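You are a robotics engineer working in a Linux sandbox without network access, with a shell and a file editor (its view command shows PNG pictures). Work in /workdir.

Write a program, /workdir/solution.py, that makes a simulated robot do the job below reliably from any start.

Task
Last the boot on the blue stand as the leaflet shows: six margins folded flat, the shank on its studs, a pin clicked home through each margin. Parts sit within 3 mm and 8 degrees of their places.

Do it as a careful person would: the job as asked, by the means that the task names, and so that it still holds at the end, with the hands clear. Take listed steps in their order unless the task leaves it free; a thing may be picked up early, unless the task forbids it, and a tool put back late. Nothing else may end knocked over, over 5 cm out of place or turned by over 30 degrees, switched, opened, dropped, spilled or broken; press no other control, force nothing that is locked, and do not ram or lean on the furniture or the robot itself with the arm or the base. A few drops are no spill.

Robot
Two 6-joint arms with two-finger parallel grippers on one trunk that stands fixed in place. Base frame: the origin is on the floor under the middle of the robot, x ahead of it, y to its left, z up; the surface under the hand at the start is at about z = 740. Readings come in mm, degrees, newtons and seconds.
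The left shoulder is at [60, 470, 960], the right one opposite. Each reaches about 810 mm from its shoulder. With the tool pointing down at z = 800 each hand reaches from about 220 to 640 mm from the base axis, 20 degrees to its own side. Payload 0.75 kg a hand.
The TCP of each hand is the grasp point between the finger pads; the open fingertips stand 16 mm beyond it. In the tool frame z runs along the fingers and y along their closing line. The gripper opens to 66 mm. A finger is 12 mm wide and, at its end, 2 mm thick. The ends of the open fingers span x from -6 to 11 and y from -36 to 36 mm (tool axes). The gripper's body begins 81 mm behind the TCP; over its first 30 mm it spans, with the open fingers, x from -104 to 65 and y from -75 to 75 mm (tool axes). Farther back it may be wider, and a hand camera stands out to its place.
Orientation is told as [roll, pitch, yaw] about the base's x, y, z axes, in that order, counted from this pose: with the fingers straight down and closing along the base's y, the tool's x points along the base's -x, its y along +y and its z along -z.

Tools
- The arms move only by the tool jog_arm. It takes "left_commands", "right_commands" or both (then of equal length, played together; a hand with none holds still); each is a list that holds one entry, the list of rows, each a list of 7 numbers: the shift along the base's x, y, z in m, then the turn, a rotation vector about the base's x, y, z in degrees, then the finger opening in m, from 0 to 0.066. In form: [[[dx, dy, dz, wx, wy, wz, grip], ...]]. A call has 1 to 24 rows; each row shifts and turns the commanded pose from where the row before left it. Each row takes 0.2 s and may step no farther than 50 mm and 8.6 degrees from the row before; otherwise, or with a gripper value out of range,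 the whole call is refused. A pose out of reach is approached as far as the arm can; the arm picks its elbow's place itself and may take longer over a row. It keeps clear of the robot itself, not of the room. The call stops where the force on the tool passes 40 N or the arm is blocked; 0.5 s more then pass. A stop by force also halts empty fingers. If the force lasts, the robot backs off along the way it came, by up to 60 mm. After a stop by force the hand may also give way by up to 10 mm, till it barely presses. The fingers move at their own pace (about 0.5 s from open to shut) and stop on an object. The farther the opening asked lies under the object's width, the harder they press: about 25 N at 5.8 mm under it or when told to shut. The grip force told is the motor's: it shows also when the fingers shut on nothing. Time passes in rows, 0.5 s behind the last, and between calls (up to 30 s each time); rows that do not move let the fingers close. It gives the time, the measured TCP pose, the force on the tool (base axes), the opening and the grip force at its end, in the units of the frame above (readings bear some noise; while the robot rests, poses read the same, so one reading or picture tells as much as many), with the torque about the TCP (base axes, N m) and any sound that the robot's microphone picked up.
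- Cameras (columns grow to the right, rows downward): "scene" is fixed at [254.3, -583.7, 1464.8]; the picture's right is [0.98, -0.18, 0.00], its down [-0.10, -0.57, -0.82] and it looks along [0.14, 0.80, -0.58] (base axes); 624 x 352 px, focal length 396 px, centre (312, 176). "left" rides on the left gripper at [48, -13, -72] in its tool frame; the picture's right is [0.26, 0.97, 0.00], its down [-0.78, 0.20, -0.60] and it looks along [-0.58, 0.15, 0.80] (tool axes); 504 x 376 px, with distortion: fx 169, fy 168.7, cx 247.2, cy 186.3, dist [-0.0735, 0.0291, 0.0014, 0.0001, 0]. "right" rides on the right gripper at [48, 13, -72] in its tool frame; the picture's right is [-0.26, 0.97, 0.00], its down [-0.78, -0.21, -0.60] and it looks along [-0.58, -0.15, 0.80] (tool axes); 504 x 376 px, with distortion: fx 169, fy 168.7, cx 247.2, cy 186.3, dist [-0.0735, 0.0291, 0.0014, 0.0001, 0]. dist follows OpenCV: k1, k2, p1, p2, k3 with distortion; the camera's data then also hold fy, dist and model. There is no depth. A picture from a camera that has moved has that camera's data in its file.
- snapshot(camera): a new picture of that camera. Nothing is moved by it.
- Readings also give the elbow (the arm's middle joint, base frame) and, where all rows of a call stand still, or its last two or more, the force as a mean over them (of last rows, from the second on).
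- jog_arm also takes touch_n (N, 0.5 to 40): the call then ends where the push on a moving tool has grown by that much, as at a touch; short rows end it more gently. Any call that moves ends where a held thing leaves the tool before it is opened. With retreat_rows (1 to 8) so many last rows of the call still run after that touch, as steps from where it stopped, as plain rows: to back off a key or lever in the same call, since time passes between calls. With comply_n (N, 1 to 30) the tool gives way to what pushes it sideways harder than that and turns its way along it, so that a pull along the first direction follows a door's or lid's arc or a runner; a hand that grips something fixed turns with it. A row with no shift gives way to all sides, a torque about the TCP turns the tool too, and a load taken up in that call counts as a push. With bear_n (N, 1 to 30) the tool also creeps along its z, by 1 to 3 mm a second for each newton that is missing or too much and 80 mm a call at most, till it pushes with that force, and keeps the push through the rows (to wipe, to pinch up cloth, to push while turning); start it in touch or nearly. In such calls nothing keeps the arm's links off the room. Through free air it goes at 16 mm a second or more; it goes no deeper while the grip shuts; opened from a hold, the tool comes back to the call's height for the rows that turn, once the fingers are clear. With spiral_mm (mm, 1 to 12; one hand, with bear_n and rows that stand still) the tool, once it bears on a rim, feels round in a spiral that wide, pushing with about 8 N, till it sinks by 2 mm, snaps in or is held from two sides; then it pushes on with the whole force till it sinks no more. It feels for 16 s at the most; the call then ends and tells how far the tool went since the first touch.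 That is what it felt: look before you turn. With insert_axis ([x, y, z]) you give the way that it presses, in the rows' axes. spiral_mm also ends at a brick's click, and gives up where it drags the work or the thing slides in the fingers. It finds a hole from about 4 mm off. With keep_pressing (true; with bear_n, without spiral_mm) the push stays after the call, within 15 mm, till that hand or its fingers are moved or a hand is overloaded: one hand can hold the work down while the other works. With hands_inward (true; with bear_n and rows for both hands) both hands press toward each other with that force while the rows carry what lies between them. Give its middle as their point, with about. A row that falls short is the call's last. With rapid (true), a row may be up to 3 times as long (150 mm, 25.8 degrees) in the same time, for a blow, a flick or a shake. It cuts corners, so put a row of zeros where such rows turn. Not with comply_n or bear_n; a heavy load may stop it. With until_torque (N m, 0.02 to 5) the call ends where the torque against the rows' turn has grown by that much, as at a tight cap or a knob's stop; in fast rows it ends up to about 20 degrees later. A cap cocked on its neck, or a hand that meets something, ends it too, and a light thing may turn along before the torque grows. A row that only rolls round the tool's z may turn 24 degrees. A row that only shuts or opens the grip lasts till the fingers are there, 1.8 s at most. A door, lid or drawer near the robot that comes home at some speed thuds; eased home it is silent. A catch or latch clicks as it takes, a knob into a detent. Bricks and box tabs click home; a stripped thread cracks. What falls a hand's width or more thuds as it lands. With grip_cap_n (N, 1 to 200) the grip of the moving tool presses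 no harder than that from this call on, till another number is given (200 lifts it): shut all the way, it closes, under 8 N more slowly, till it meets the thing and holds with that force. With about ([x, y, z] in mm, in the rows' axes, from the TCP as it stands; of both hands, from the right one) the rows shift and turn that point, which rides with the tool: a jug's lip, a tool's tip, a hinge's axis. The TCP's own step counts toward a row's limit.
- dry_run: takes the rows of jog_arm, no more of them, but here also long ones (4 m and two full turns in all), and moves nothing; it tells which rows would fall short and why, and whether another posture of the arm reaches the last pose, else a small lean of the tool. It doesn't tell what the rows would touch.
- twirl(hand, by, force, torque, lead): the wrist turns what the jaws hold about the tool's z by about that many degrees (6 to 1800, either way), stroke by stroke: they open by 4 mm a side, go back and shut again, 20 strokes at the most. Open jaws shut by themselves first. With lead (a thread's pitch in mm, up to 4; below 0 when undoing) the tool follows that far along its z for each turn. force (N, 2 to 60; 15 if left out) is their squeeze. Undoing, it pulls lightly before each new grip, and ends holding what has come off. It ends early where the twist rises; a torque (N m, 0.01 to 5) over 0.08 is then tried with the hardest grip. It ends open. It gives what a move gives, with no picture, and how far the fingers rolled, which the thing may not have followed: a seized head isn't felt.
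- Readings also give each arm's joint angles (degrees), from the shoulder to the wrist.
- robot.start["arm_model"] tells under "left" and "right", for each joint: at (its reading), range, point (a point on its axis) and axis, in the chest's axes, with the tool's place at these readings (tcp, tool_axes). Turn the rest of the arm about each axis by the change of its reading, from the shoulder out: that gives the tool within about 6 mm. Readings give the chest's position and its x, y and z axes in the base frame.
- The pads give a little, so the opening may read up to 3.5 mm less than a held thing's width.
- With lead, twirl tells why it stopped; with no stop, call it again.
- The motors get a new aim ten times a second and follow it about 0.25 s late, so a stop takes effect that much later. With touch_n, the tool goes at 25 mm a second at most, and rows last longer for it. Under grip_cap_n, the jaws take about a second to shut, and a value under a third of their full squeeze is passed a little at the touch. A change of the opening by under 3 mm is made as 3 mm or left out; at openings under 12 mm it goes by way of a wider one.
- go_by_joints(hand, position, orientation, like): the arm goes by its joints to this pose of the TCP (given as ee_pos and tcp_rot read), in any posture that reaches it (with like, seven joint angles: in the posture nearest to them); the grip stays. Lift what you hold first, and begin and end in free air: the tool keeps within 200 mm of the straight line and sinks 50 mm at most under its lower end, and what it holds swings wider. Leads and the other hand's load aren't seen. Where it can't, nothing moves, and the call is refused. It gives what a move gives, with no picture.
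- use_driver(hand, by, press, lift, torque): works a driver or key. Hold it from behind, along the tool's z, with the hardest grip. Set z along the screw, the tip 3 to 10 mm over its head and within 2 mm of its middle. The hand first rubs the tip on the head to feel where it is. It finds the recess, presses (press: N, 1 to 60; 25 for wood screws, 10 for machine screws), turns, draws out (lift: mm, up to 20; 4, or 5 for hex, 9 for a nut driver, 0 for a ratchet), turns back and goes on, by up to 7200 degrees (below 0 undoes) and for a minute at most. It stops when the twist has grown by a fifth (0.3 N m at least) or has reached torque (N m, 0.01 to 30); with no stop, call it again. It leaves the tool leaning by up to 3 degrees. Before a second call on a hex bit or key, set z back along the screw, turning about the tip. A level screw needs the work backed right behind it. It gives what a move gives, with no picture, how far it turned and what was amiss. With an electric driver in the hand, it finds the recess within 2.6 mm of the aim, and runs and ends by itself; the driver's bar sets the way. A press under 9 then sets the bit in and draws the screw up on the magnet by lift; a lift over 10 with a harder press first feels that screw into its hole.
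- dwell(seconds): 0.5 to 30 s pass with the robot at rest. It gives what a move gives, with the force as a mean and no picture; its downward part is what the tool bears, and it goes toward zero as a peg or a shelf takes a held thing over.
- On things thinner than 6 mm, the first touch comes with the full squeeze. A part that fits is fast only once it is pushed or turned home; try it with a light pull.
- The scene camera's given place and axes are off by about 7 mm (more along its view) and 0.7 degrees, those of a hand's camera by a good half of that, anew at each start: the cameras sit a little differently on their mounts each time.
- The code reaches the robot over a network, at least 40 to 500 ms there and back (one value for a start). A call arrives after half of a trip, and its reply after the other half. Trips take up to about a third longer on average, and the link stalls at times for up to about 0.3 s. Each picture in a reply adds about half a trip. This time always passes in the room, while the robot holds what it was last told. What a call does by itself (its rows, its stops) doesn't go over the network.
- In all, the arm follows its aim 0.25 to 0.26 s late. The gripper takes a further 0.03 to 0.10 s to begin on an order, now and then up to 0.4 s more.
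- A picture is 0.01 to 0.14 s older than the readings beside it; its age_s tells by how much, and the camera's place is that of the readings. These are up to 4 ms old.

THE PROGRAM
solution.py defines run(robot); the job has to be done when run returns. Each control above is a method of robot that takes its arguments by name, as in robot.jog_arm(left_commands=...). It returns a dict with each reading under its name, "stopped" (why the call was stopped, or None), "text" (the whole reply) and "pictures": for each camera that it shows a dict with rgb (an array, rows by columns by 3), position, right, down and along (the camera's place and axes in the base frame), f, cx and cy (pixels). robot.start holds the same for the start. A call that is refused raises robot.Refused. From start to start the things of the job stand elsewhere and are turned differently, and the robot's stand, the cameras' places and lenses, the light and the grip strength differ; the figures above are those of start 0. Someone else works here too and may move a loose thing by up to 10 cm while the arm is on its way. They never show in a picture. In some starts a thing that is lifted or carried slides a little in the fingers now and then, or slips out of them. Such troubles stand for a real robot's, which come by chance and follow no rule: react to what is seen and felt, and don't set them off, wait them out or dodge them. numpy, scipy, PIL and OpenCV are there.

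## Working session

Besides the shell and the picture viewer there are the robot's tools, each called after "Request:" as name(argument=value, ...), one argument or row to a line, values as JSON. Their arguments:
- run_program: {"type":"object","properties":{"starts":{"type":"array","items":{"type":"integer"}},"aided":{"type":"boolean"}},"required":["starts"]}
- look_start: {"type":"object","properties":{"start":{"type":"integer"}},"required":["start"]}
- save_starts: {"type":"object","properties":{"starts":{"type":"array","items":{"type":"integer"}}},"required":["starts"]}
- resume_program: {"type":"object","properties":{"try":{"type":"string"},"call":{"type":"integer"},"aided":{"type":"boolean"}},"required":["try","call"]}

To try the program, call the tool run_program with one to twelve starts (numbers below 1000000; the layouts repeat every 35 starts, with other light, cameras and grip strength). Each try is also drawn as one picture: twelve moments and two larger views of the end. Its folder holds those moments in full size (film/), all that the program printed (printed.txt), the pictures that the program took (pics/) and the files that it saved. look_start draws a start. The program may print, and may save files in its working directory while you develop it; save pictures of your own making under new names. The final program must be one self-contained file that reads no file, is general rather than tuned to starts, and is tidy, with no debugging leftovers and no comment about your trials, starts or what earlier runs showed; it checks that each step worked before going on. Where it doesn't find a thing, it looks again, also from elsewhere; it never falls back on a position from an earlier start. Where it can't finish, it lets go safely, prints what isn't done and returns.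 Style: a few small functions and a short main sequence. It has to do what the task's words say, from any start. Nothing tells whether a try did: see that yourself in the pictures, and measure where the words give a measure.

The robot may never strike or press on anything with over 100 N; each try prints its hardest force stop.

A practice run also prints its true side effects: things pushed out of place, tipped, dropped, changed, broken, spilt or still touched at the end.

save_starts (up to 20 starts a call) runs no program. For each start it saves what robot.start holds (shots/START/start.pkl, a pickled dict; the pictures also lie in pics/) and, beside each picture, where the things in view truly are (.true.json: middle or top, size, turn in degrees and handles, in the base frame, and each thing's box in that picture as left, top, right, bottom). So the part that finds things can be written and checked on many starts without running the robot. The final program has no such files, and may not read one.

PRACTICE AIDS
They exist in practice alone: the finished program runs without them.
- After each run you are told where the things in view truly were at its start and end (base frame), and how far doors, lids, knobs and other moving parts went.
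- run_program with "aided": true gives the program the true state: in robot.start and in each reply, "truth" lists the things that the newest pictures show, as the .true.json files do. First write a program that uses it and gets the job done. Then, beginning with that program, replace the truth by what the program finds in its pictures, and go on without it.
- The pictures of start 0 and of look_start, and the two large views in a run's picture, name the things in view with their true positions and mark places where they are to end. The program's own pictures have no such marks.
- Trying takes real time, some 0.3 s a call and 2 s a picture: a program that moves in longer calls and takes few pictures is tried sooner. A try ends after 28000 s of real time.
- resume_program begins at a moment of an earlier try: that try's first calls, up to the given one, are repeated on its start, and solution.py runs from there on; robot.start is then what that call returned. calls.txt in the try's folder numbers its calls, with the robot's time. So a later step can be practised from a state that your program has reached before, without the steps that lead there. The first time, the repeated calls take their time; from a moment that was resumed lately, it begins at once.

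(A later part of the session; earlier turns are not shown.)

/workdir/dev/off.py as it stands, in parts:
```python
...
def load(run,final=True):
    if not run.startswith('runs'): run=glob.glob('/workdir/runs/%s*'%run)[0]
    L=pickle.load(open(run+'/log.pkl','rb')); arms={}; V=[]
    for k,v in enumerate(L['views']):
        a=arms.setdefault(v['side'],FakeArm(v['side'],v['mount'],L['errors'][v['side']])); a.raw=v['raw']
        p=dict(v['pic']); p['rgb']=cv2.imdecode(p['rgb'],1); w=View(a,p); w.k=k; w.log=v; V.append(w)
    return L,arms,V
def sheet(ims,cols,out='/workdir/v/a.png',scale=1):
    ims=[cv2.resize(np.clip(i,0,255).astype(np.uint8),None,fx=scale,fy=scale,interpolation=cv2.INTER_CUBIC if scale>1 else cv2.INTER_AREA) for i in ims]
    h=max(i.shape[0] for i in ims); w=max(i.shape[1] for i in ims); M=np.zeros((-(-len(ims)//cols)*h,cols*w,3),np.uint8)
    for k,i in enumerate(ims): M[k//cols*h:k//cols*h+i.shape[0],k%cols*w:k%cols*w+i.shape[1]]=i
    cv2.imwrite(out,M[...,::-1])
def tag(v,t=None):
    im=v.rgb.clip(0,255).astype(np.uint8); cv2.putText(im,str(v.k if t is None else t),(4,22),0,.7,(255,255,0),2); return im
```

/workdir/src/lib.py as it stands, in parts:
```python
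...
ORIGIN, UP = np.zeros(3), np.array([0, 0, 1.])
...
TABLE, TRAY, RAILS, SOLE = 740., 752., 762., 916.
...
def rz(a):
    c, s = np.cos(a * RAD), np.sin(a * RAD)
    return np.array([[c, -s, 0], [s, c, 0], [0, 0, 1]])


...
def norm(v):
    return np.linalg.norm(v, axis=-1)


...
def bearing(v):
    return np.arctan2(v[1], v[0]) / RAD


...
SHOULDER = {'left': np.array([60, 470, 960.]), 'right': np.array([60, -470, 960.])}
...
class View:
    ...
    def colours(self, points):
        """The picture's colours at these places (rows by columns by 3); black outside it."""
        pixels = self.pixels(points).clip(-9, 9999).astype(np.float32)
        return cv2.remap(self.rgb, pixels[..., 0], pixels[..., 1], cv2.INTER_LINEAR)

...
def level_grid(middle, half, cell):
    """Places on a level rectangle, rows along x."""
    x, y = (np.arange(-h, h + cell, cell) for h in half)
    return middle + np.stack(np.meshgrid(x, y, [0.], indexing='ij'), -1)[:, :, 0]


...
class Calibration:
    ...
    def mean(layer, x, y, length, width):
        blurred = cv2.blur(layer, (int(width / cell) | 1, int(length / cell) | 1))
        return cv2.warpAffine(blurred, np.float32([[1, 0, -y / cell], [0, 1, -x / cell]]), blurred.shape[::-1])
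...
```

```bash
cd /workdir && sed -n 14,50p runs/046_start1040/printed.txt | cut -c1-200; echo; for r in runs/03[3-9]* runs/04*; do grep -B1 "shank_sinks True" $r/printed.txt | tr '\n' ' ' | sed 's/\[[0-9]* [0-9]*s\]//g' | cut -c1-110 | tr '\n' ' '; grep -B12 "shank_sinks" $r/printed.txt | grep " take " | head -1 | sed 's/TRUE.*//; s/\[[0-9]* [0-9]*s\]//' | tr '\n' ' '; echo ${r#runs/}; done | grep touch
```

```text
[133 252s]   best_shank 2 2.21 [437.1 -17.  762. ] y-91 e0
[133 252s]   best_shank 2 2.64 [437.6 -17.  762. ] y-90 e0
[133 252s] locate_shank v30 [437.6 -17.  762. ] y-90 e0 TRUE [443.0, -20.0, 762.0] y-90.0 t0
[136 261s]   best_shank 1 2.00 [437.6 -16.5 762. ] y-90 e0
[136 261s] spot_shank v31 by [-0.5  0.   0. ]
[151 277s] take left h-75 t25 w12.0 held [ 4.1 -0.  15. ] a155 TRUE [443.0, -20.0, 762.0] y-90.0 t0
[154 287s]   best_shank 1 0.93 [409.2 248.8 951.2] y90 e1
[154 287s] spot_shank v32 by [0. 0. 0.]
[163 298s]   touch left [921.3, 921.2]
[163 298s] shank_sinks True 3.2 at [-0.   0.4]
[174 314s]   touch left [926.9]
[183 328s]   best_shank 3 1.42 [414.  248.8 921. ] y-90 e0
[183 328s] stud_shows v33 True
[183 328s] stud_shows v33 True
[183 328s]   TROUBLE in set_shank the shank is not on its studs
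set_shank, attempt 1: the shank is not on its studs
[215 390s]   best_shank 13 0.65 [407.3 297.  762. ] y-93 e0
[215 390s]   best_shank 13 0.64 [305.6 197.4 742. ] y-177 e0
[215 390s]   best_shank 13 1.03 [413.6 248.9 921. ] y-87 e0
[215 390s] survey v48 shank [413.6 248.9 921. ] y-87 e0 block [438.4 -16.8 762. ] y-90 e0 pins [[486.0, -138.0, 746.0], [393.0, 47.0, 749.0], [363.0, -131.0, 747.0], [295.0, 110.0, 748.0], [260.0, -71
[223 420s]   best_shank 2 1.78 [414.6 248.9 919. ] y-89 e0
[223 420s]   best_shank 2 1.95 [414.6 248.9 919. ] y-89 e0
[223 420s] locate_shank v50 [414.6 248.9 919. ] y-89 e0 TRUE [420.0, 245.0, 922.0] y91.0 t28
[225 424s]   best_shank 1 1.80 [415.2 248.  919. ] y-89 e0
[225 424s] spot_shank v51 by [1.  0.5 0. ]
[230 431s]   touch left [918.3]
[233 435s] take left h91 t20 w10.5 held [ 4.1 -0.  15.8] a-20 TRUE [420.0, 245.0, 922.0] y91.0 t28
[235 436s]   best_shank 1 1.25 [408.5 249.3 944.8] y-90 e-0
[235 436s] spot_shank v52 by [-1.5  0.   0. ]
[242 445s]   touch left [919.3, 919.2]
[242 445s] shank_sinks True 1.2 at [0.1 0.9]
[256 464s]   touch left [921.5, 921.4]
[265 479s]   best_shank 3 2.60 [409.  248.2 918. ] y-90 e0
[265 479s] stud_shows v53 True
[265 479s] stud_shows v53 True
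[271 496s] locate_pin v57 [259.5 -69.3 749. ] y-54 e0 shaft [0.01, 0.0, 0.4, 0.34] TRUE [268.0, -78.0, 746.0] y-54.0 t90
[276 511s] spot_pin v58 by [ 2.7 -0.5  0. ] 

   touch left [918.7, 918.6]  shank_sinks True 0.6 at [-0.5  1.2]   take left h-80 t20 w12.0 held [ 4.1  0.  15.5] a160  033_start107
   touch left [917.9, 917.9]  shank_sinks True -0.1 at [0.5 0.5]   take left h80 t15 w11.8 held [ 3.8 -0.  15.2] a-15  033_start122
   touch left [919.0, 918.6, 918.7]  shank_sinks True 0.7 at [-0.4  0.6]   take left h-140 t20 w11.8 held [ 4.   0.  15.4] a160  033_start123
   touch left [921.6, 918.9, 918.5, 918.5]  shank_sinks True 0.5 at [-0.6  0.6]   take left h80 t15 w11.8 held [ 1.5  0.  15.8] a-15  033_start124
   touch left [918.5, 918.3]  shank_sinks True 0.3 at [-0.3  1.1]   take left h21 t20 w11.8 held [ 4.3 -0.  15.4] a-20  033_start128
   touch left [918.6, 918.2, 918.2]  shank_sinks True 0.2 at [-0.2  2.1]   take left h-79 t20 w11.8 held [ 6.4 -0.  14.9] a159  033_start93
   touch left [920.3, 920.2]  shank_sinks True 2.2 at [ 0.5 -0.4]   take left h-68 t10 w12.0 held [ 3.6  0.  13.2] a169  034_start106
   touch left [919.9, 919.8]  shank_sinks True 1.8 at [-0.6  0.2] --    touch left [919.3, 919.1]  shank_sinks  take left h-90 t20 w12.0 held [ 5.4 -0.  13.8] a159  034_start114
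   touch left [920.2, 920.2]  shank_sinks True 2.2 at [0.7 0.2]   take left h-76 t25 w11.9 held [ 2.9 -0.  13.9] a155  034_start117
   touch left [919.0, 918.9]  shank_sinks True 0.9 at [-0.3  0. ]   take left h82 t20 w12.0 held [ 0.7  0.  16.5] a-20  034_start132
   touch left [918.8, 918.7]  shank_sinks True 0.7 at [-0.5  0.8]   take left h-101 t10 w12.0 held [ 4.3 -0.  14.5] a170  034_start133
   touch left [918.5, 918.5]  shank_sinks True 0.5 at [0.6 1.4]   take left h80 t15 w11.9 held [ 4.7 -0.  15. ] a-15  034_start157
   touch left [918.7, 918.6]  shank_sinks True 0.6 at [-0.1  0.5]   take left h82 t15 w11.9 held [ 2.2 -0.  15.6] a-15  034_start159
   touch left [919.9, 918.4, 918.4]  shank_sinks True 0.4 at [-0.2  2.5]   take left h20 t20 w11.8 held [ 3.  -0.  15.8] a-20  034_start163
   touch left [918.5, 918.5]  shank_sinks True 0.5 at [-0.1  0.5] --    touch left [920.0, 919.9]  shank_sinks  take left h-140 t15 w11.9 held [ 4.2 -0.  15.1] a165  037_start193
   touch left [918.5, 918.5]  shank_sinks True 0.5 at [0.1 1.3]   take left h-61 t15 w11.7 held [ 4.1 -0.  15.4] a165  037_start247
   touch left [920.1, 920.0]  shank_sinks True 2.0 at [-0.3  0.4]   take left h-1 t15 w10.6 held [ 3.3 -0.  11.4] a165  037_start344
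   touch left [920.7, 920.6]  shank_sinks True 2.6 at [-0.3 -0.3]   take left h-109 t35 w10.7 held [ 2.5 -0.  12.8] a145  037_start364
   touch left [920.4, 920.4]  shank_sinks True 2.4 at [-0.7  0.7]   take left h-75 t25 w11.8 held [ 3.  -0.  14.9] a155  037_start378
   touch left [919.7, 919.7]  shank_sinks True 1.7 at [ 0.3 -0.3]   take left h-1 t15 w10.4 held [ 4.   0.  11.1] a164  037_start379
   touch left [920.8, 920.9]  shank_sinks True 2.9 at [ 0.  -0.2]   take left h-66 t15 w10.7 held [ 5.3  0.  10.5] a165  037_start385
   touch left [920.1, 920.1]  shank_sinks True 2.1 at [-0.8  0.3]   take right h4 t45 w10.7 held [ 1.5 -0.  14.4] a-44  037_start404
   touch left [918.4, 918.3]  shank_sinks True 0.3 at [-0.4  0.1]   take left h-69 t25 w11.8 held [ 5.2 -0.  15.5] a155  037_start439
   touch left [918.8, 918.7]  shank_sinks True 0.7 at [ 0.7 -0.1]   take left h-80 t20 w11.8 held [ 4.8 -0.  15.3] a160  037_start542
   touch left [919.2, 919.0]  shank_sinks True 1.0 at [0.5 3.5]   take left h-141 t20 w11.7 held [ 4.9 -0.  15.1] a160  037_start577
   touch left [918.9, 918.8]  shank_sinks True 0.8 at [0.2 1. ]   take left h77 t20 w11.9 held [ 2.1 -0.  16.2] a-20  038_start474
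   touch left [920.2, 920.0]  shank_sinks True 2.0 at [-0.  -0.3]   take left h-70 t25 w11.9 held [ 2.9 -0.  14.8] a155  038_start509
   touch left [918.7, 918.7]  shank_sinks True 0.7 at [0.3 0. ]   take left h19 t20 w11.8 held [ 4.1 -0.  15.4] a-20  038_start613
   touch left [918.7, 918.6]  shank_sinks True 0.6 at [0.1 0.5]   take left h-60 t15 w11.9 held [ 4.5 -0.  14.7] a165  038_start632
   touch left [918.8, 918.7]  shank_sinks True 0.7 at [-0.5 -0.2]   take left h-90 t20 w11.8 held [ 4.1  0.  15.1] a160  038_start639
   touch left [918.9, 918.7]  shank_sinks True 0.7 at [-0.1  1.5]   take left h-140 t20 w11.7 held [ 4.4  0.  15.3] a160  038_start647
   touch left [921.7, 920.1, 918.9, 918.7]  shank_sinks True 0.7 at [-0.4  1.5]   take left h20 t20 w11.9 held [ 3.3 -0.  15.9] a-21  038_start653
   touch left [918.3, 918.3]  shank_sinks True 0.3 at [0.3 0.1]   take left h80 t20 w11.7 held [ 2.   0.  16.2] a-20  038_start657
   touch left [920.2, 920.0]  shank_sinks True 2.0 at [-0.3 -0.9]   take left h-1 t15 w10.5 held [ 3.2 -0.  11.3] a165  038_start659
   touch left [919.2, 919.2]  shank_sinks True 1.2 at [-0.   0.3]   take left h-63 t20 w11.8 held [ 3.6  0.  15.4] a160  038_start682
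   touch left [918.6, 918.4]  shank_sinks True 0.4 at [-0.2  1. ]   take left h-140 t20 w11.8 held [ 3.5 -0.  15.5] a160  038_start717
   touch left [921.3, 918.2, 918.1]  shank_sinks True 0.1 at [ 0.1 -2.1]   take left h-67 t15 w10.6 held [ 3.6 -0.  11.1] a165  039_start700
   touch left [920.6, 920.5]  shank_sinks True 2.5 at [-0.2 -0. ]   take left h-84 t25 w10.6 held [ 3.2 -0.  12.2] a-25  039_start701
   touch left [918.8, 918.7]  shank_sinks True 0.7 at [-0.4  0.5]   take left h-79 t15 w11.9 held [ 2.7 -0.  15.4] a165  039_start703
   touch left [918.9, 918.8]  shank_sinks True 0.8 at [-0.4  1. ]   take right h59 t45 w11.7 held [ 4.5  0.  12. ] a-46  039_start704
   touch left [918.3, 918.1]  shank_sinks True 0.1 at [0.5 1.7]   take left h-79 t20 w11.9 held [ 4.6 -0.  15.6] a159  039_start705
   touch left [919.0, 919.0]  shank_sinks True 1.0 at [-0.3  0.6]   take left h-100 t10 w11.9 held [ 2.1 -0.  15. ] a170  039_start706
   touch left [918.4, 918.3]  shank_sinks True 0.3 at [-0.6  0. ]   take left h-81 t20 w11.8 held [ 4.  -0.  15.6] a160  039_start707
   touch left [918.3, 918.2]  shank_sinks True 0.2 at [-0.   1.3]   take left h-100 t10 w11.7 held [ 4.9  0.  14.8] a170  039_start708
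   touch left [920.2, 918.2, 918.2]  shank_sinks True 0.2 at [0.1 0.6]   take left h-79 t10 w11.8 held [ 4.9 -0.  14.7] a170  039_start710
   touch left [918.1, 918.1]  shank_sinks True 0.1 at [-0.6  1.5]   take left h60 t20 w12.1 held [ 5.6 -0.  15. ] a-20  039_start711
   touch left [920.8, 920.6]  shank_sinks True 2.6 at [ 0.3 -2.2]   take left h-75 t25 w11.9 held [ 2.8 -0.  14.2] a155  039_start712
   touch left [920.0, 920.0]  shank_sinks True 2.0 at [ 0.6 -0.1]   take left h-176 t-35 w10.6 held [ 2. -0. 11.] a35  039_start713
   touch left [920.5, 920.5]  shank_sinks True 2.5 at [ 0.4 -1.4]   take left h-175 t-35 w10.4 held [ 1.8 -0.  10.9] a35  043_start1028
   touch left [920.2, 920.2]  shank_sinks True 2.2 at [-0.8 -1.3]   take left h-92 t20 w11.6 held [ 3.5 -0.  14.1] a160  043_start1031
   touch left [919.9, 919.8]  shank_sinks True 1.8 at [-0.1  0.3]   take left h-75 t25 w11.9 held [ 3.7 -0.  14.4] a155  043_start117
   touch left [919.5, 919.4]  shank_sinks True 1.4 at [-0.2 -3. ]   take left h-109 t35 w10.7 held [ 3.8 -0.  12.1] a145  043_start364
   touch left [919.5, 919.5]  shank_sinks True 1.5 at [ 0.1 -0.3]   take left h-67 t15 w10.8 held [ 5.9  0.  10.3] a164  043_start385
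   touch left [919.0, 918.8]  shank_sinks True 0.8 at [-0.1  1. ]   take left h-90 t20 w11.8 held [ 4.1 -0.  15.3] a160  043_start639
   touch left [918.2, 918.0]  shank_sinks True 0.0 at [-0.4 -0.2]   take left h-82 t10 w11.8 held [ 1.1  0.  15.3] a171  043_start710
   touch left [918.1, 918.1]  shank_sinks True 0.1 at [-0.1  1.1]   take left h60 t20 w12.1 held [ 4.  -0.  15.5] a-20  043_start711
   touch left [919.7, 919.7]  shank_sinks True 1.7 at [-0.6  0. ]   take left h-175 t-35 w10.4 held [ 3.5  0.  12.5] a35  044_start1028
   touch left [920.5, 920.4]  shank_sinks True 2.4 at [ 0.6 -0.8]   take left h-92 t20 w11.9 held [ 3.7  0.  13.8] a160  044_start1031
   touch left [918.0, 917.9]  shank_sinks True -0.1 at [-0.1 -1.8]   take left h-75 t25 w11.9 held [ 4.7  0.  14.5] a154  044_start117
   touch left [919.7, 919.7]  shank_sinks True 1.7 at [0.5 0.4]   take left h73 t-35 w10.6 held [ 3.3 -0.  12.2] a36  044_start364
   touch left [920.3, 920.3]  shank_sinks True 2.3 at [-0.  -0.1]   take left h-90 t20 w11.8 held [ 2.5 -0.  14.1] a160  044_start639
   touch left [918.3, 918.2]  shank_sinks True 0.2 at [-0.2  0.4]   take left h60 t20 w12.1 held [ 4.6 -0.  15.4] a-20  044_start711
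   touch left [921.3, 921.2]  shank_sinks True 3.2 at [-0.   0.4] --    touch left [919.3, 919.2]  shank_sinks  take left h-75 t25 w12.0 held [ 4.1 -0.  15. ] a155  046_start1040
   touch left [920.0, 919.9]  shank_sinks True 1.9 at [-0.3 -0. ]   take left h-1 t15 w10.4 held [ 3.5 -0.  11.1] a165  046_start1044
   touch left [919.6, 919.6]  shank_sinks True 1.6 at [0.3 0.7]   take left h-80 t20 w11.7 held [ 4.7  0.  15. ] a160  046_start1049
```

```bash
cd /workdir && cat > dev/g2.py <<'EOF'
import sys, pickle, glob, re, numpy as np
sys.path.insert(0,'/workdir/src'); from lib import *
np.set_printoptions(precision=1, suppress=True, linewidth=200)
rows=[]
for d in sorted(glob.glob('/workdir/runs/0[34]*')):
    try: L=pickle.load(open(d+'/log.pkl','rb'))
    except Exception: continue
    if 'boot' not in L or not L['start']: continue
    T=[t for v in L['views'] for t in (v['truth'] or []) if t['name']=='near waist margin' and t.get('now',0)>60]
    if not T: continue
    true=np.array(T[0]['centre'][:2])+[33,1]
    est=L['boot'][0][:2]
    e=L['errors']
    out=[]
    for side in ('left','right'):
        s=SHOULDER[side][:2]; rot=bearing(est-s-e[side][12:14])-bearing(true-s); rad=norm(est-s-e[side][12:14])-norm(true-s)
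        out+= [e[side][0], e[side][0]-rot, rad]
    print(d[-14:], 'boot off',est-true, np.array(out), e['left'][12:], e['right'][12:]); rows.append(np.r_[est-true,out])
rows=np.array(rows); print(rows.mean(0),rows.std(0),np.abs(rows).max(0))
EOF
python dev/g2.py | tail -75
```

```text
ns/030_start83 boot off [ 5.6 -3.3] [-0.5 -0.3  6.8 -1.7 -1.3 -4.7] [ 0.4  1.3 -0.5] [3.5 2.9 1.2]
ns/030_start88 boot off [8.6 0.7] [-2.3 -3.1  8.  -0.2  0.4  0.6] [-2.2 -0.5  2.4] [ 1.7  4.3 -1.5]
ns/030_start90 boot off [ 5.7 -1.6] [-0.6 -0.9  6.3 -0.3  0.1 -1.3] [-1.   0.1  0.3] [ 2.1  2.2 -3.4]
ns/030_start92 boot off [-1.5 -1.9] [-0.1 -0.1  0.2  0.1  0.4 -1.1] [-1.6 -1.8  1. ] [-3.8  0.5 -0.4]
ns/030_start93 boot off [-1.9  0.8] [-0.2 -0.4 -2.9  0.4  0.4 -2.6] [-0.3 -2.3 -4.9] [ 0.   2.5 -1.9]
ns/030_start94 boot off [-8.8  0.2] [ 0.7  1.1 -7.8  0.7  0.3 -2.4] [-0.3 -1.4 -0.1] [-3.5 -0.2 -1.9]
ns/030_start96 boot off [2.2 1.6] [-1.  -1.4  2.5 -0.4 -0.4  0.8] [-1.  -0.   0.5] [ 0.7  1.5 -4.2]
s/033_start107 boot off [8.  2.4] [-0.2 -0.9  5.6 -0.2 -0.   0.7] [ 0.1  1.1 -1.2] [ 5.7  3.1 -4.3]
s/033_start122 boot off [-2.3  0.6] [ 0.4  0.7 -0.7  0.9  0.6 -1.9] [-0.3  2.7 -0.8] [ 2.   0.1 -1.9]
s/033_start123 boot off [8.3 0.8] [-2.3 -3.2  7.7 -0.2  0.4 -0.1] [-2.4 -0.8  2.1] [ 1.7  5.1 -0.7]
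s/033_start124 boot off [-3.9  1.1] [ 0.1  0.2 -3.8  0.5  0.3  0.3] [-0.2 -0.1  0.3] [-1.6 -0.7 -0.1]
s/033_start128 boot off [-2.6 -0.8] [-0.3 -0.4 -2.5  0.4  0.4 -3.3] [-0.9 -2.8 -3.8] [-1.4  2.4 -2.3]
ns/033_start93 boot off [-2.   1.1] [-0.1 -0.4 -2.9  0.5  0.4 -1.8] [-0.5 -2.2 -4.3] [-0.5  2.2 -2.4]
s/034_start106 boot off [-2.5 -0.9] [ 0.3  0.6 -1.7 -0.2 -0.3 -1.9] [ 0.2  0.6 -1.3] [-0.  -0.1 -1.1]
s/034_start114 boot off [-6.1  0.3] [-0.9 -0.8 -4.8 -0.4 -0.7 -0.6] [-1.5 -1.2 -1.4] [-2.2 -0.8 -2.8]
s/034_start117 boot off [-1.  -0.4] [-0.6 -0.7 -1.2 -0.2 -0.2 -3.7] [-0.5 -1.9  0.3] [ 0.3  3.2 -0.3]
s/034_start132 boot off [-4.6  0.2] [-0.8 -1.1 -4.4  1.7  1.9  1.9] [-2.2 -3.9  2.6] [-7.5 -0.2 -5.2]
s/034_start133 boot off [ 5.9 -0.7] [ 0.3  0.2  6.1  0.1  0.3 -0.1] [0.5 2.2 0.3] [3.5 0.9 0.7]
s/034_start157 boot off [-2.5  1.9] [ 0.6  0.7 -1.5  0.9  0.6 -2.1] [-0.6  2.3 -0.8] [ 2.5  1.2 -1.4]
s/034_start159 boot off [-4.   0.8] [ 0.2  0.2 -3.6  0.5  0.3  0.2] [-0.6 -0.4  1.4] [-2.2 -0.5 -0.7]
s/034_start163 boot off [-0.4  0.6] [-0.2 -0.4 -1.6  0.4  0.4 -1.8] [ 0.1 -2.  -3.9] [ 0.4  2.2 -2.6]
s/037_start193 boot off [10.6  3.1] [-2.2 -3.2  8.3 -0.   0.3  1.1] [-1.2  0.8  1.8] [ 5.9  4.7 -2.4]
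s/037_start247 boot off [ 7.1 -0. ] [-0.5 -0.9  6.1 -0.2  0.1  1.9] [ 0.   0.6 -0.3] [ 2.5  0.6 -2.3]
s/037_start344 boot off [ 1.7 -0.8] [-1.5 -1.5  3.1 -0.1  0.1 -1.2] [-1.1  0.5 -0.5] [0.  1.2 2.2]
s/037_start364 boot off [-8.4  2.3] [-0.7 -0.5 -8.2  0.6  0.2  1.6] [-1.1 -1.6  3.9] [-4.1 -1.7  1.3]
s/037_start378 boot off [ 5.6 -1. ] [ 0.4  0.3  6.   0.   0.3 -1. ] [0.1 1.6 1.2] [3.2 1.6 0.9]
s/037_start379 boot off [ 2.5 -0.3] [-1.6 -1.5  3.2 -0.   0.1 -0.3] [-0.2  1.5 -0.8] [1.1 0.7 2.2]
s/037_start385 boot off [ 1.9 -0.3] [-1.4 -1.3  3.5 -1.3 -1.2 -1.1] [-0.9  2.   1.4] [2.3 0.7 1.6]
s/037_start404 boot off [-3.3  0.5] [ 0.1  0.2 -3.1  0.5  0.3  0.2] [-0.1  0.   2.6] [-1.7 -0.7  0.4]
s/037_start439 boot off [-4.  -0.4] [-0.   0.2 -3.3  0.5  0.3 -0.1] [-0.1 -0.3  1.1] [-2.2 -1.4 -0.5]
s/037_start542 boot off [-2.4  0.2] [ 0.5  0.7 -0.3  0.8  0.6 -3.3] [-1.1  2.  -0. ] [ 1.7  1.4 -3. ]
s/037_start577 boot off [-1.9  1.3] [ 0.6  0.7 -0.6  0.8  0.6 -2.8] [-0.5  2.5  0.3] [ 3.   1.5 -2.4]
s/037_start612 boot off [-1.9  0.6] [ 0.4  0.7 -0.4  1.   0.7 -1.5] [0.  3.4 0. ] [ 2.5 -0.5 -0.2]
s/038_start474 boot off [-3.4  0.2] [ 0.1  0.2 -3.1  0.5  0.3 -0.5] [-0.2 -0.2  2.3] [-1.4 -0.6  1.5]
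s/038_start509 boot off [-2.5  2.1] [ 0.3  0.2 -3.5  0.6  0.3 -0.7] [0.4 0.2 1.6] [0.7 0.8 0.1]
s/038_start613 boot off [ 8.  -0.8] [-2.4 -3.2  7.8 -0.3  0.4  0.8] [-2.4 -1.9  1.6] [-0.3  3.5 -0.4]
s/038_start632 boot off [6.2 0.6] [-0.4 -0.9  5.4 -0.2  0.   0.2] [-0.4  0.7 -1.2] [ 3.7  1.9 -4. ]
s/038_start639 boot off [-5.5  0.6] [-0.9 -0.8 -4.6 -0.3 -0.6  0.3] [-1.  -0.7 -2.9] [-1.9 -1.4 -2.8]
s/038_start647 boot off [-2.4  0.2] [ 0.4  0.7 -0.5  0.8  0.6 -3.4] [-0.7  2.2  0.1] [ 2.2  1.2 -2.9]
s/038_start648 boot off [ 7.6 -0.6] [-2.5 -3.2  8.  -0.2  0.4  0.3] [-2.4 -0.8  0.4] [ 0.7  3.4 -1.4]
s/038_start653 boot off [-2.   0.7] [-0.2 -0.3 -2.5  0.6  0.5 -2. ] [-0.3 -1.4 -2.6] [ 0.1  1.8 -1.1]
s/038_start657 boot off [-3.8  0.8] [-0.8 -1.1 -4.2  1.7  1.9  2.1] [-1.6 -3.4  1.3] [-6.3 -0.2 -3.3]
s/038_start659 boot off [ 3.  -0.1] [-1.5 -1.5  3.4 -0.2 -0.1 -1.8] [-0.1  1.2 -0.4] [2.  2.4 1.2]
s/038_start682 boot off [-2.3 -0.3] [ 0.4  0.7 -0.3  0.8  0.6 -2.5] [-0.7  2.1  0. ] [ 1.3  0.3 -2.8]
s/038_start717 boot off [-2.3  2.3] [ 0.6  0.7 -1.3  1.   0.7 -1.7] [-0.7  2.7  0.1] [ 2.6  1.1 -1. ]
s/039_start700 boot off [3.3 0.7] [-1.3 -1.3  3.8 -1.2 -1.2 -1.2] [0.  2.6 0.6] [4.2 1.6 0.9]
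s/039_start701 boot off [-4.6 -2.7] [ 0.2  0.6 -2.4 -0.4 -0.4 -2.6] [-1.  -0.9 -1.9] [-2.9 -0.7 -0.4]
s/039_start703 boot off [0.2 0.7] [ 0.8  0.9 -0.7  0.  -0.2  0.3] [ 1.3  1.1 -1.3] [ 2.1 -0.8 -2.3]
s/039_start704 boot off [ 3.4 -1.4] [-1.2 -1.3  4.5  0.5  0.7 -4.8] [-0.7  0.4  1.9] [ 3.3  4.2 -0.9]
s/039_start705 boot off [-1.4 -0.8] [ 0.4  0.6 -0.7  0.3  0.2  0.1] [ 0.4  0.5 -0.3] [-0.6 -1.4  0.6]
s/039_start706 boot off [ 1.5 -3.6] [-0.1  0.2  3.9 -0.8 -0.5 -0.6] [ 0.1  0.9 -0.4] [-0.8 -1.4 -2.2]
s/039_start707 boot off [-2.9  2.5] [-0.9 -1.3 -2.3 -0.4 -0.3  5.6] [-2.6 -1.9 -0.1] [-6.8 -1.7  1.7]
s/039_start708 boot off [-4.7  1.2] [-0.3  0.1 -3.7 -0.1 -0.6 -2.3] [0.5 2.  1.1] [ 2.1 -0.3 -1.4]
s/039_start710 boot off [-6.1  2.1] [-1.2 -1.1 -5.3 -1.2 -1.5  3.3] [-1.5 -0.6  0.7] [-4.8 -2.6  0.5]
s/039_start711 boot off [-2.6  0.9] [-0.3 -0.3 -3.2  0.3  0.1  0.3] [ 0.1 -0.8 -0.7] [-1.4 -0.3 -0.6]
s/039_start712 boot off [-1.7  0.5] [-0.6 -0.7 -1.4 -0.2 -0.2 -1.1] [-1.2 -1.2 -1.3] [-0.9  1.3  0.1]
s/039_start713 boot off [ 6.7 -2.4] [-0.4 -0.3  7.5 -1.5 -1.2 -3.4] [ 0.5  2.  -0.7] [4.3 2.4 0.4]
/043_start1028 boot off [ 6.5 -2.2] [-0.4 -0.3  6.9 -1.6 -1.3 -4.4] [ 0.8  1.8 -0.8] [5.  3.4 1. ]
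/043_start1031 boot off [ 6.4 -1.4] [-0.2 -0.7  6.3  1.   1.5 -0.7] [-1.  -1.  -1.7] [ 0.1  2.6 -1.6]
s/043_start117 boot off [-1.2 -0. ] [-0.6 -0.8 -1.4 -0.2 -0.2 -3.3] [-0.6 -1.7 -0.2] [0.2 3.  0. ]
s/043_start364 boot off [-8.5  2.5] [-0.7 -0.5 -8.3  0.6  0.2  2. ] [-1.1 -1.5  4.5] [-4.1 -2.   1.8]
s/043_start385 boot off [ 2.3 -0.6] [-1.4 -1.3  3.5 -1.3 -1.3 -1.1] [-0.6  1.4  1.6] [2.4 0.6 1.4]
s/043_start639 boot off [-5.6  0.4] [-1.  -0.8 -4.6 -0.3 -0.6 -0.2] [-1.  -0.7 -3. ] [-1.7 -1.3 -1.3]
s/043_start710 boot off [-5.9  2. ] [-1.2 -1.1 -5.2 -1.3 -1.5  3.2] [-1.4 -0.7  0.6] [-4.8 -2.5 -0.1]
s/043_start711 boot off [-2.8  1. ] [-0.2 -0.3 -3.2  0.3  0.2  0. ] [-0.2 -0.9 -0.3] [-1.6  0.2 -1.2]
/044_start1028 boot off [ 6.6 -2.1] [-0.4 -0.3  7.1 -1.5 -1.3 -3.7] [ 0.8  2.  -0.7] [4.8 2.8 1. ]
/044_start1031 boot off [ 6.1 -1.1] [-0.2 -0.7  6.3  1.   1.6 -1. ] [-1.3 -0.8 -2.4] [-0.   3.1 -1.5]
s/044_start117 boot off [-1.   0.1] [-0.6 -0.8 -1.1 -0.2 -0.2 -2.9] [-0.7 -1.5  0.2] [0.  2.8 0.2]
s/044_start364 boot off [-8.2  2.2] [-0.7 -0.5 -8.   0.7  0.2  2. ] [-1.  -1.4  4.2] [-4.  -2.1  1.2]
s/044_start639 boot off [-5.6 -0.3] [-1.  -0.8 -4.3 -0.5 -0.7 -2.4] [-1. -1. -3.] [-0.9  0.2 -0.2]
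s/044_start711 boot off [-2.7  0.9] [-0.3 -0.3 -3.3  0.2  0.1  0.2] [ 0.  -1.  -0.5] [-1.6  0.1  0.6]
/046_start1040 boot off [-4.3  3.6] [-1.7 -1.8 -4.5 -0.7 -1.1  0.4] [-0.8  0.8  1.9] [ 0.7  0.7 -0.2]
/046_start1044 boot off [2.5 0.4] [-1.5 -1.5  2.8 -0.1  0.  -0.9] [-0.3  0.9  0.1] [1.4 1.9 2.1]
/046_start1049 boot off [18.8 11.5] [ 1.7  0.2  5.2  1.7  0.8 -2.7] [3.7 5.9 3.5] [28.   8.3 -1.8]
[ 0.2  0.3 -0.5 -0.5  0.5  0.   0.1 -0.7] [5.3 1.9 0.8 1.  4.7 0.7 0.7 2.1] [18.8 11.5  2.5  3.2  8.4  1.7  1.9  6.2]
```

```bash
cd /workdir && cat dev/off.py; cat > dev/g3.py <<'EOF'
import sys, pickle, numpy as np
sys.path.insert(0,'/workdir/src'); from lib import *
np.set_printoptions(precision=1, suppress=True, linewidth=200)
L=pickle.load(open(sys.argv[1]+'/log.pkl','rb'))
for k,v in enumerate(L['views'][:56]): print(k,v['call'],v['side'],v['by'],v['error'])
EOF
python dev/g3.py runs/046_start1049
```

```text
# offline helpers: rebuild views from a try's log
import sys,pickle,glob; sys.path.insert(0,'/workdir/src')
from lib import *
import lib
np.set_printoptions(precision=2, suppress=True, linewidth=190)
class FakeArm:
    def __init__(s,side,mount,error): s.side,s.mount,s.error=side,Pose(*mount),np.r_[error,np.zeros(15-len(error))]; s.raw=np.zeros(6); s.greys=[]
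def load(run,final=True):
    if not run.startswith('runs'): run=glob.glob('/workdir/runs/%s*'%run)[0]
    L=pickle.load(open(run+'/log.pkl','rb')); arms={}; V=[]
    for k,v in enumerate(L['views']):
        a=arms.setdefault(v['side'],FakeArm(v['side'],v['mount'],L['errors'][v['side']])); a.raw=v['raw']
        p=dict(v['pic']); p['rgb']=cv2.imdecode(p['rgb'],1); w=View(a,p); w.k=k; w.log=v; V.append(w)
    return L,arms,V
def sheet(ims,cols,out='/workdir/v/a.png',scale=1):
    ims=[cv2.resize(np.clip(i,0,255).astype(np.uint8),None,fx=scale,fy=scale,interpolation=cv2.INTER_CUBIC if scale>1 else cv2.INTER_AREA) for i in ims]
    h=max(i.shape[0] for i in ims); w=max(i.shape[1] for i in ims); M=np.zeros((-(-len(ims)//cols)*h,cols*w,3),np.uint8)
    for k,i in enumerate(ims): M[k//cols*h:k//cols*h+i.shape[0],k%cols*w:k%cols*w+i.shape[1]]=i
    cv2.imwrite(out,M[...,::-1])
def tag(v,t=None):
    im=v.rgb.clip(0,255).astype(np.uint8); cv2.putText(im,str(v.k if t is None else t),(4,22),0,.7,(255,255,0),2); return im
0 3 left find_boot<calibrate_on_boot [0. 0. 0. 0. 0. 0. 0. 0. 0. 0. 0. 0. 0. 0. 0.]
1 5 left look<calibrate_on_boot [0. 0. 0. 0. 0. 0. 0. 0. 0. 0. 0. 0. 0. 0. 0.]
2 7 left look<calibrate_on_boot [0. 0. 0. 0. 0. 0. 0. 0. 0. 0. 0. 0. 0. 0. 0.]
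3 9 left look<calibrate_on_boot [0. 0. 0. 0. 0. 0. 0. 0. 0. 0. 0. 0. 0. 0. 0.]
4 12 left look<calibrate_on_boot [ 3.6  0.   0.  -0.5 -1.3 -4.1  0.2 -0.5  0.4 -0.   0.1 -0.1 -0.3 -0.  -0.1]
5 14 left look<calibrate_on_boot [ 3.9  0.   0.2 -1.2 -1.2 -2.   0.3  0.2 -0.1  0.2  0.1 -0.1 -0.3 -0.1 -0. ]
6 16 left look<calibrate_on_boot [ 3.9  0.1  0.1 -1.3 -1.1 -1.8  0.1  0.4  0.9  0.2  0.1 -0.  -0.3 -0.1  0.6]
7 18 left look<calibrate_on_boot [ 3.9  0.1  0.  -1.4 -1.1 -1.7  0.   0.2 -0.2  0.4  0.2  0.  -0.3 -0.1  0.6]
8 20 left look<calibrate_on_boot [ 3.9  0.2  0.1 -1.3 -1.2 -1.9  0.4  0.4  0.6  0.2  0.1 -0.1 -0.3 -0.1  1.7]
9 22 left look<calibrate_on_boot [ 3.9  0.2  0.1 -1.4 -1.2 -1.9  0.3  0.5  0.6  0.3  0.1 -0.1 -0.3 -0.1  1.9]
10 24 left look<calibrate_on_boot [ 3.9  0.3  0.  -1.3 -1.2 -1.9  0.4  0.5  0.6  0.3  0.  -0.1 -0.3 -0.1  2.3]
11 26 left look<calibrate_on_boot [ 3.9  0.3 -0.  -1.3 -1.2 -1.8  0.3  0.4  0.7  0.3  0.1 -0.1 -0.3 -0.1  2.3]
12 28 left look<calibrate_on_boot [ 3.9  0.3 -0.  -1.3 -1.2 -1.8  0.3  0.4  0.6  0.3  0.1 -0.  -0.3 -0.1  2.4]
13 31 left look<overviews [ 3.9  0.4 -0.1 -1.3 -1.1 -1.9  0.4  0.4  0.6  0.2  0.1 -0.1 -0.3 -0.1  2.7]
14 33 left look<overviews [ 3.9  0.4 -0.1 -1.3 -1.1 -1.9  0.4  0.4  0.6  0.2  0.1 -0.1 -0.3 -0.1  2.7]
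15 35 left look<overviews [ 3.9  0.4 -0.1 -1.3 -1.1 -1.9  0.4  0.4  0.6  0.2  0.1 -0.1 -0.3 -0.1  2.7]
16 37 left look<overviews [ 3.9  0.4 -0.1 -1.3 -1.1 -1.9  0.4  0.4  0.6  0.2  0.1 -0.1 -0.3 -0.1  2.7]
17 39 left look<overviews [ 3.9  0.4 -0.1 -1.3 -1.1 -1.9  0.4  0.4  0.6  0.2  0.1 -0.1 -0.3 -0.1  2.7]
18 41 left look<overviews [ 3.9  0.4 -0.1 -1.3 -1.1 -1.9  0.4  0.4  0.6  0.2  0.1 -0.1 -0.3 -0.1  2.7]
19 45 right look<overviews [ 0.  0.  0. -0.  0.  0.  0.  0. -0.  0. -0. -0. -0.  0.  0.]
20 47 right look<overviews [ 0.  0.  0. -0.  0.  0.  0.  0. -0.  0. -0. -0. -0.  0.  0.]
21 49 right look<overviews [ 0.  0.  0. -0.  0.  0.  0.  0. -0.  0. -0. -0. -0.  0.  0.]
22 51 right look<overviews [ 0.  0.  0. -0.  0.  0.  0.  0. -0.  0. -0. -0. -0.  0.  0.]
23 53 right look<calibrate [ 0.  0.  0. -0.  0.  0.  0.  0. -0.  0. -0. -0. -0.  0.  0.]
24 65 left find_boot<calibrate_on_boot [0. 0. 0. 0. 0. 0. 0. 0. 0. 0. 0. 0. 0. 0. 0.]
25 67 left look<calibrate_on_boot [0. 0. 0. 0. 0. 0. 0. 0. 0. 0. 0. 0. 0. 0. 0.]
26 69 left look<calibrate_on_boot [0. 0. 0. 0. 0. 0. 0. 0. 0. 0. 0. 0. 0. 0. 0.]
27 71 left look<calibrate_on_boot [0. 0. 0. 0. 0. 0. 0. 0. 0. 0. 0. 0. 0. 0. 0.]
28 73 left look<calibrate_on_boot [ 3.5 -0.1 -0.   0.1 -1.8 -3.6 -0.1 -0.4  0.1 -0.   0.2 -0.1 -0.2 -0.2  0. ]
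29 75 left look<calibrate_on_boot [ 4.1  0.2 -0.3 -1.2 -1.1 -1.1  0.  -0.   0.4  0.2  0.1 -0.  -0.1 -0.3 -0.1]
30 77 left look<calibrate_on_boot [ 4.1  0.2 -0.1 -1.3 -1.2 -1.3 -0.1  0.1  0.2  0.3  0.  -0.  -0.1 -0.3  0.3]
31 79 left look<calibrate_on_boot [ 4.1  0.4 -0.4 -1.4 -1.1 -1.3 -0.1  0.1  0.7  0.5  0.1  0.  -0.1 -0.2  1.3]
32 81 left look<calibrate_on_boot [ 4.1  0.6 -0.5 -1.3 -1.1 -1.4  0.5  0.1  1.3  0.2  0.1 -0.  -0.2 -0.2  2.5]
33 83 left look<calibrate_on_boot [ 4.   0.6 -0.5 -1.2 -1.  -1.6  0.8 -0.2  1.4  0.1  0.1  0.  -0.2 -0.2  2.4]
34 85 left look<calibrate_on_boot [ 4.   0.5 -0.5 -1.2 -1.  -1.6  0.6 -0.2  1.2  0.2  0.2  0.  -0.1 -0.2  2.1]
35 87 left look<calibrate_on_boot [ 4.   0.5 -0.5 -1.2 -1.  -1.6  0.6 -0.2  1.2  0.2  0.2  0.  -0.1 -0.2  2.2]
36 89 left look<calibrate_on_boot [ 4.   0.6 -0.6 -1.2 -1.  -1.6  0.7 -0.1  1.1  0.2  0.1  0.  -0.1 -0.2  2.6]
37 92 left look<overviews [ 4.1  0.7 -0.6 -1.2 -1.  -1.5  0.6  0.   1.2  0.2  0.1 -0.  -0.2 -0.2  3. ]
38 94 left look<overviews [ 4.1  0.7 -0.6 -1.2 -1.  -1.5  0.6  0.   1.2  0.2  0.1 -0.  -0.2 -0.2  3. ]
39 96 left look<overviews [ 4.1  0.7 -0.6 -1.2 -1.  -1.5  0.6  0.   1.2  0.2  0.1 -0.  -0.2 -0.2  3. ]
40 98 left look<overviews [ 4.1  0.7 -0.6 -1.2 -1.  -1.5  0.6  0.   1.2  0.2  0.1 -0.  -0.2 -0.2  3. ]
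41 100 left look<overviews [ 4.1  0.7 -0.6 -1.2 -1.  -1.5  0.6  0.   1.2  0.2  0.1 -0.  -0.2 -0.2  3. ]
42 102 left look<overviews [ 4.1  0.7 -0.6 -1.2 -1.  -1.5  0.6  0.   1.2  0.2  0.1 -0.  -0.2 -0.2  3. ]
43 106 right look<overviews [ 0. -0. -0. -0.  0.  0. -0. -0.  0.  0.  0.  0.  0. -0.  0.]
44 108 right look<overviews [ 0. -0. -0. -0.  0.  0. -0. -0.  0.  0.  0.  0.  0. -0.  0.]
45 110 right look<overviews [ 0. -0. -0. -0.  0.  0. -0. -0.  0.  0.  0.  0.  0. -0.  0.]
46 112 right look<overviews [-0.9  2.2 -2.  -2.4 -2.2 -2.2 -8.8 -1.4  4.1  0.1  0.  -0.1  5.   3.3 -0.3]
47 114 right look<calibrate [  2.2   1.1  -2.6  -4.8   1.    2.3 -11.   -5.2  14.   -0.1   0.1   0.2   8.7   2.9  -0.8]
48 116 right look<calibrate [ 3.   1.  -2.3 -4.2 -0.5  3.4  1.3 -8.7 10.5  0.4 -0.3  0.1 14.5  2.5 -0.4]
49 119 right look<calibrate [ 1.7  1.  -1.7 -3.4  1.2  2.1  0.6  0.3 -0.   0.4  0.3  0.3 23.   5.6  1.9]
50 121 right look<calibrate [ 1.6  0.3 -0.7 -2.9  1.6  2.  -1.4 -0.3 -1.6  0.4  0.2  0.3 27.1  8.1 -0.4]
51 123 right look<calibrate [ 1.6  0.3 -0.7 -2.9  1.5  2.  -1.3 -0.  -2.   0.4  0.2  0.2 27.4  8.3 -0.7]
52 125 right look<calibrate [ 1.6 -0.1 -0.3 -2.9  1.3  2.  -1.8  0.1 -1.6  0.5  0.1  0.2 27.7  8.9 -0.8]
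53 156 left look<fold_side [ 1.7  0.6 -0.3 -1.2 -1.2 -1.6  0.2 -0.   1.5  0.3  0.1  0.   3.7  5.9  3.5]
54 188 left look<fold_side [ 1.7  0.6 -0.3 -1.2 -1.2 -1.6  0.2 -0.   1.5  0.3  0.1  0.   3.7  5.9  3.5]
55 191 right look<locate_shank [ 1.7 -0.1 -0.4 -2.8  1.4  2.1 -1.4  0.5 -2.3  0.4  0.1  0.2 28.   8.3 -1.8]
```

```bash
cd /workdir && cat > dev/g4.py <<'EOF'
from off import *
L,arms,V=load('046_start1049')
cells = level_grid(ORIGIN, (60, 150), 3.)
def fb(v):
    e=v.arm.error; v.arm.error=np.zeros(15)
    at=[420,220,1100]
    grid = level_grid(np.array([470, at[1] - 30, SOLE]), (190, 360), 3.)
    grey, best = v.colours(grid).mean(2), (0,)
    for yaw in range(-24, 25, 6):
        x, y, _ = np.moveaxis(cells @ rz(yaw), 2, 0)
        oval = (np.abs(x) / (29 - 0.05 * y)) ** 3 + (np.abs(y + 8) / 107) ** 3
        pattern = np.where(oval < 1, 1., np.where(oval < 3, -1., -0.2)).astype(np.float32)
        _, score, _, (column, row) = cv2.minMaxLoc(cv2.matchTemplate(grey, pattern, cv2.TM_CCOEFF_NORMED))
        best = max(best, (score, yaw, row, column))
    v.arm.error=e
    return best[0], grid[best[2], best[3]] - cells[0, 0], best[1], grey
r=fb(V[0]); print(r[:3])
sheet([tag(V[0]),tag(V[1]),tag(V[2]),tag(V[3]),np.dstack([cv2.resize(r[3],None,fx=2,fy=2)]*3)],3)
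for d in sorted(glob.glob('/workdir/runs/03[789]*')+glob.glob('/workdir/runs/04*')):
    try: L,arms,V=load(d.split('/')[-1])
    except Exception: continue
    T=[t for v in L['views'] for t in (v['truth'] or []) if t['name']=='near waist margin' and t.get('now',0)>60]
    if not T: continue
    true=np.array(T[0]['centre'][:2])+[33,1]
    r=fb(V[0]); print(d[-14:], true, '%.2f'%r[0], r[1][:2]-true, r[2])
EOF
cd dev && python g4.py
```

```text
(0.5378475189208984, array([436.,  43., 916.]), 24)
s/037_start193 [463. 175.] 0.58 [-24.   6.] 6
s/037_start247 [463. 175.] 0.58 [-3. -6.] 6
s/037_start344 [413. 325.] 0.75 [-10.   3.] -6
s/037_start364 [413. 225.] 0.71 [ -4. -17.] 0
s/037_start378 [463. 225.] 0.72 [ 3. 10.] 0
s/037_start379 [413. 325.] 0.77 [-4.  3.] -6
s/037_start385 [463. 275.] 0.76 [-18.   2.] 0
s/037_start404 [513. 225.] 0.70 [ 7. -5.] 0
s/037_start439 [513. 225.] 0.65 [ 4. -8.] 0
s/037_start542 [513. 225.] 0.67 [10.  1.] 0
s/037_start577 [513. 225.] 0.70 [13.  4.] 0
s/037_start612 [513. 225.] 0.65 [13.  1.] 0
s/038_start474 [513. 225.] 0.70 [ 1. -2.] 0
s/038_start509 [513. 225.] 0.66 [10.  1.] 0
s/038_start613 [463. 175.] 0.59 [-30.   3.] 0
s/038_start632 [463. 175.] 0.56 [-12.   3.] 6
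s/038_start639 [413. 275.] 0.68 [ -4. -16.] 0
s/038_start647 [513. 225.] 0.68 [10.  1.] 0
s/038_start648 [463. 175.] 0.59 [-36.   9.] 0
s/038_start653 [513. 225.] 0.65 [ 1. -2.] 0
s/038_start657 [463. 175.] 0.73 [ -6. -15.] 0
s/038_start659 [413. 325.] 0.77 [-1.  6.] -6
s/038_start682 [513. 225.] 0.69 [7. 1.] 0
s/038_start717 [513. 225.] 0.65 [7. 7.] 0
s/039_start700 [463. 275.] 0.72 [-9.  5.] 0
s/039_start701 [463. 275.] 0.75 [3. 2.] -6
s/039_start703 [463. 175.] 0.74 [15.  3.] 0
s/039_start704 [463. 225.] 0.69 [-15.   7.] 0
s/039_start705 [463. 175.] 0.75 [ 6. -3.] 0
s/039_start706 [463. 175.] 0.74 [0. 9.] -6
s/039_start707 [513. 225.] 0.66 [-11. -11.] 0
s/039_start708 [463. 175.] 0.67 [ 6. -3.] 0
s/039_start710 [463. 175.] 0.73 [ -6. -18.] 0
s/039_start711 [463. 175.] 0.74 [ 6. -9.] 0
s/039_start712 [413. 225.] 0.67 [-10.  -2.] 0
s/039_start713 [413. 275.] 0.76 [-1. 23.] -6
/043_start1028 [413. 275.] 0.75 [ 8. 20.] -6
/043_start1031 [413. 225.] 0.70 [-13.  10.] 0
s/043_start117 [413. 225.] 0.68 [ 2. -8.] 0
s/043_start364 [413. 225.] 0.71 [ -4. -17.] 0
s/043_start385 [463. 275.] 0.76 [-18.   2.] 0
s/043_start639 [413. 275.] 0.68 [ -4. -16.] 0
s/043_start710 [463. 175.] 0.73 [ -6. -18.] 0
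s/043_start711 [463. 175.] 0.74 [ 6. -9.] 0
/044_start1028 [413. 275.] 0.76 [ 8. 20.] -6
/044_start1031 [413. 225.] 0.71 [-13.  10.] 0
s/044_start117 [413. 225.] 0.68 [ 2. -8.] 0
s/044_start364 [413. 225.] 0.71 [ -4. -17.] 0
s/044_start639 [413. 275.] 0.68 [ -4. -16.] 0
s/044_start711 [463. 175.] 0.74 [ 6. -9.] 0
/046_start1040 [413. 225.] 0.65 [-13.  -5.] 0
/046_start1044 [413. 325.] 0.72 [-1.  6.] -6
/046_start1049 [413.  25.] 0.54 [23. 18.] 24
```

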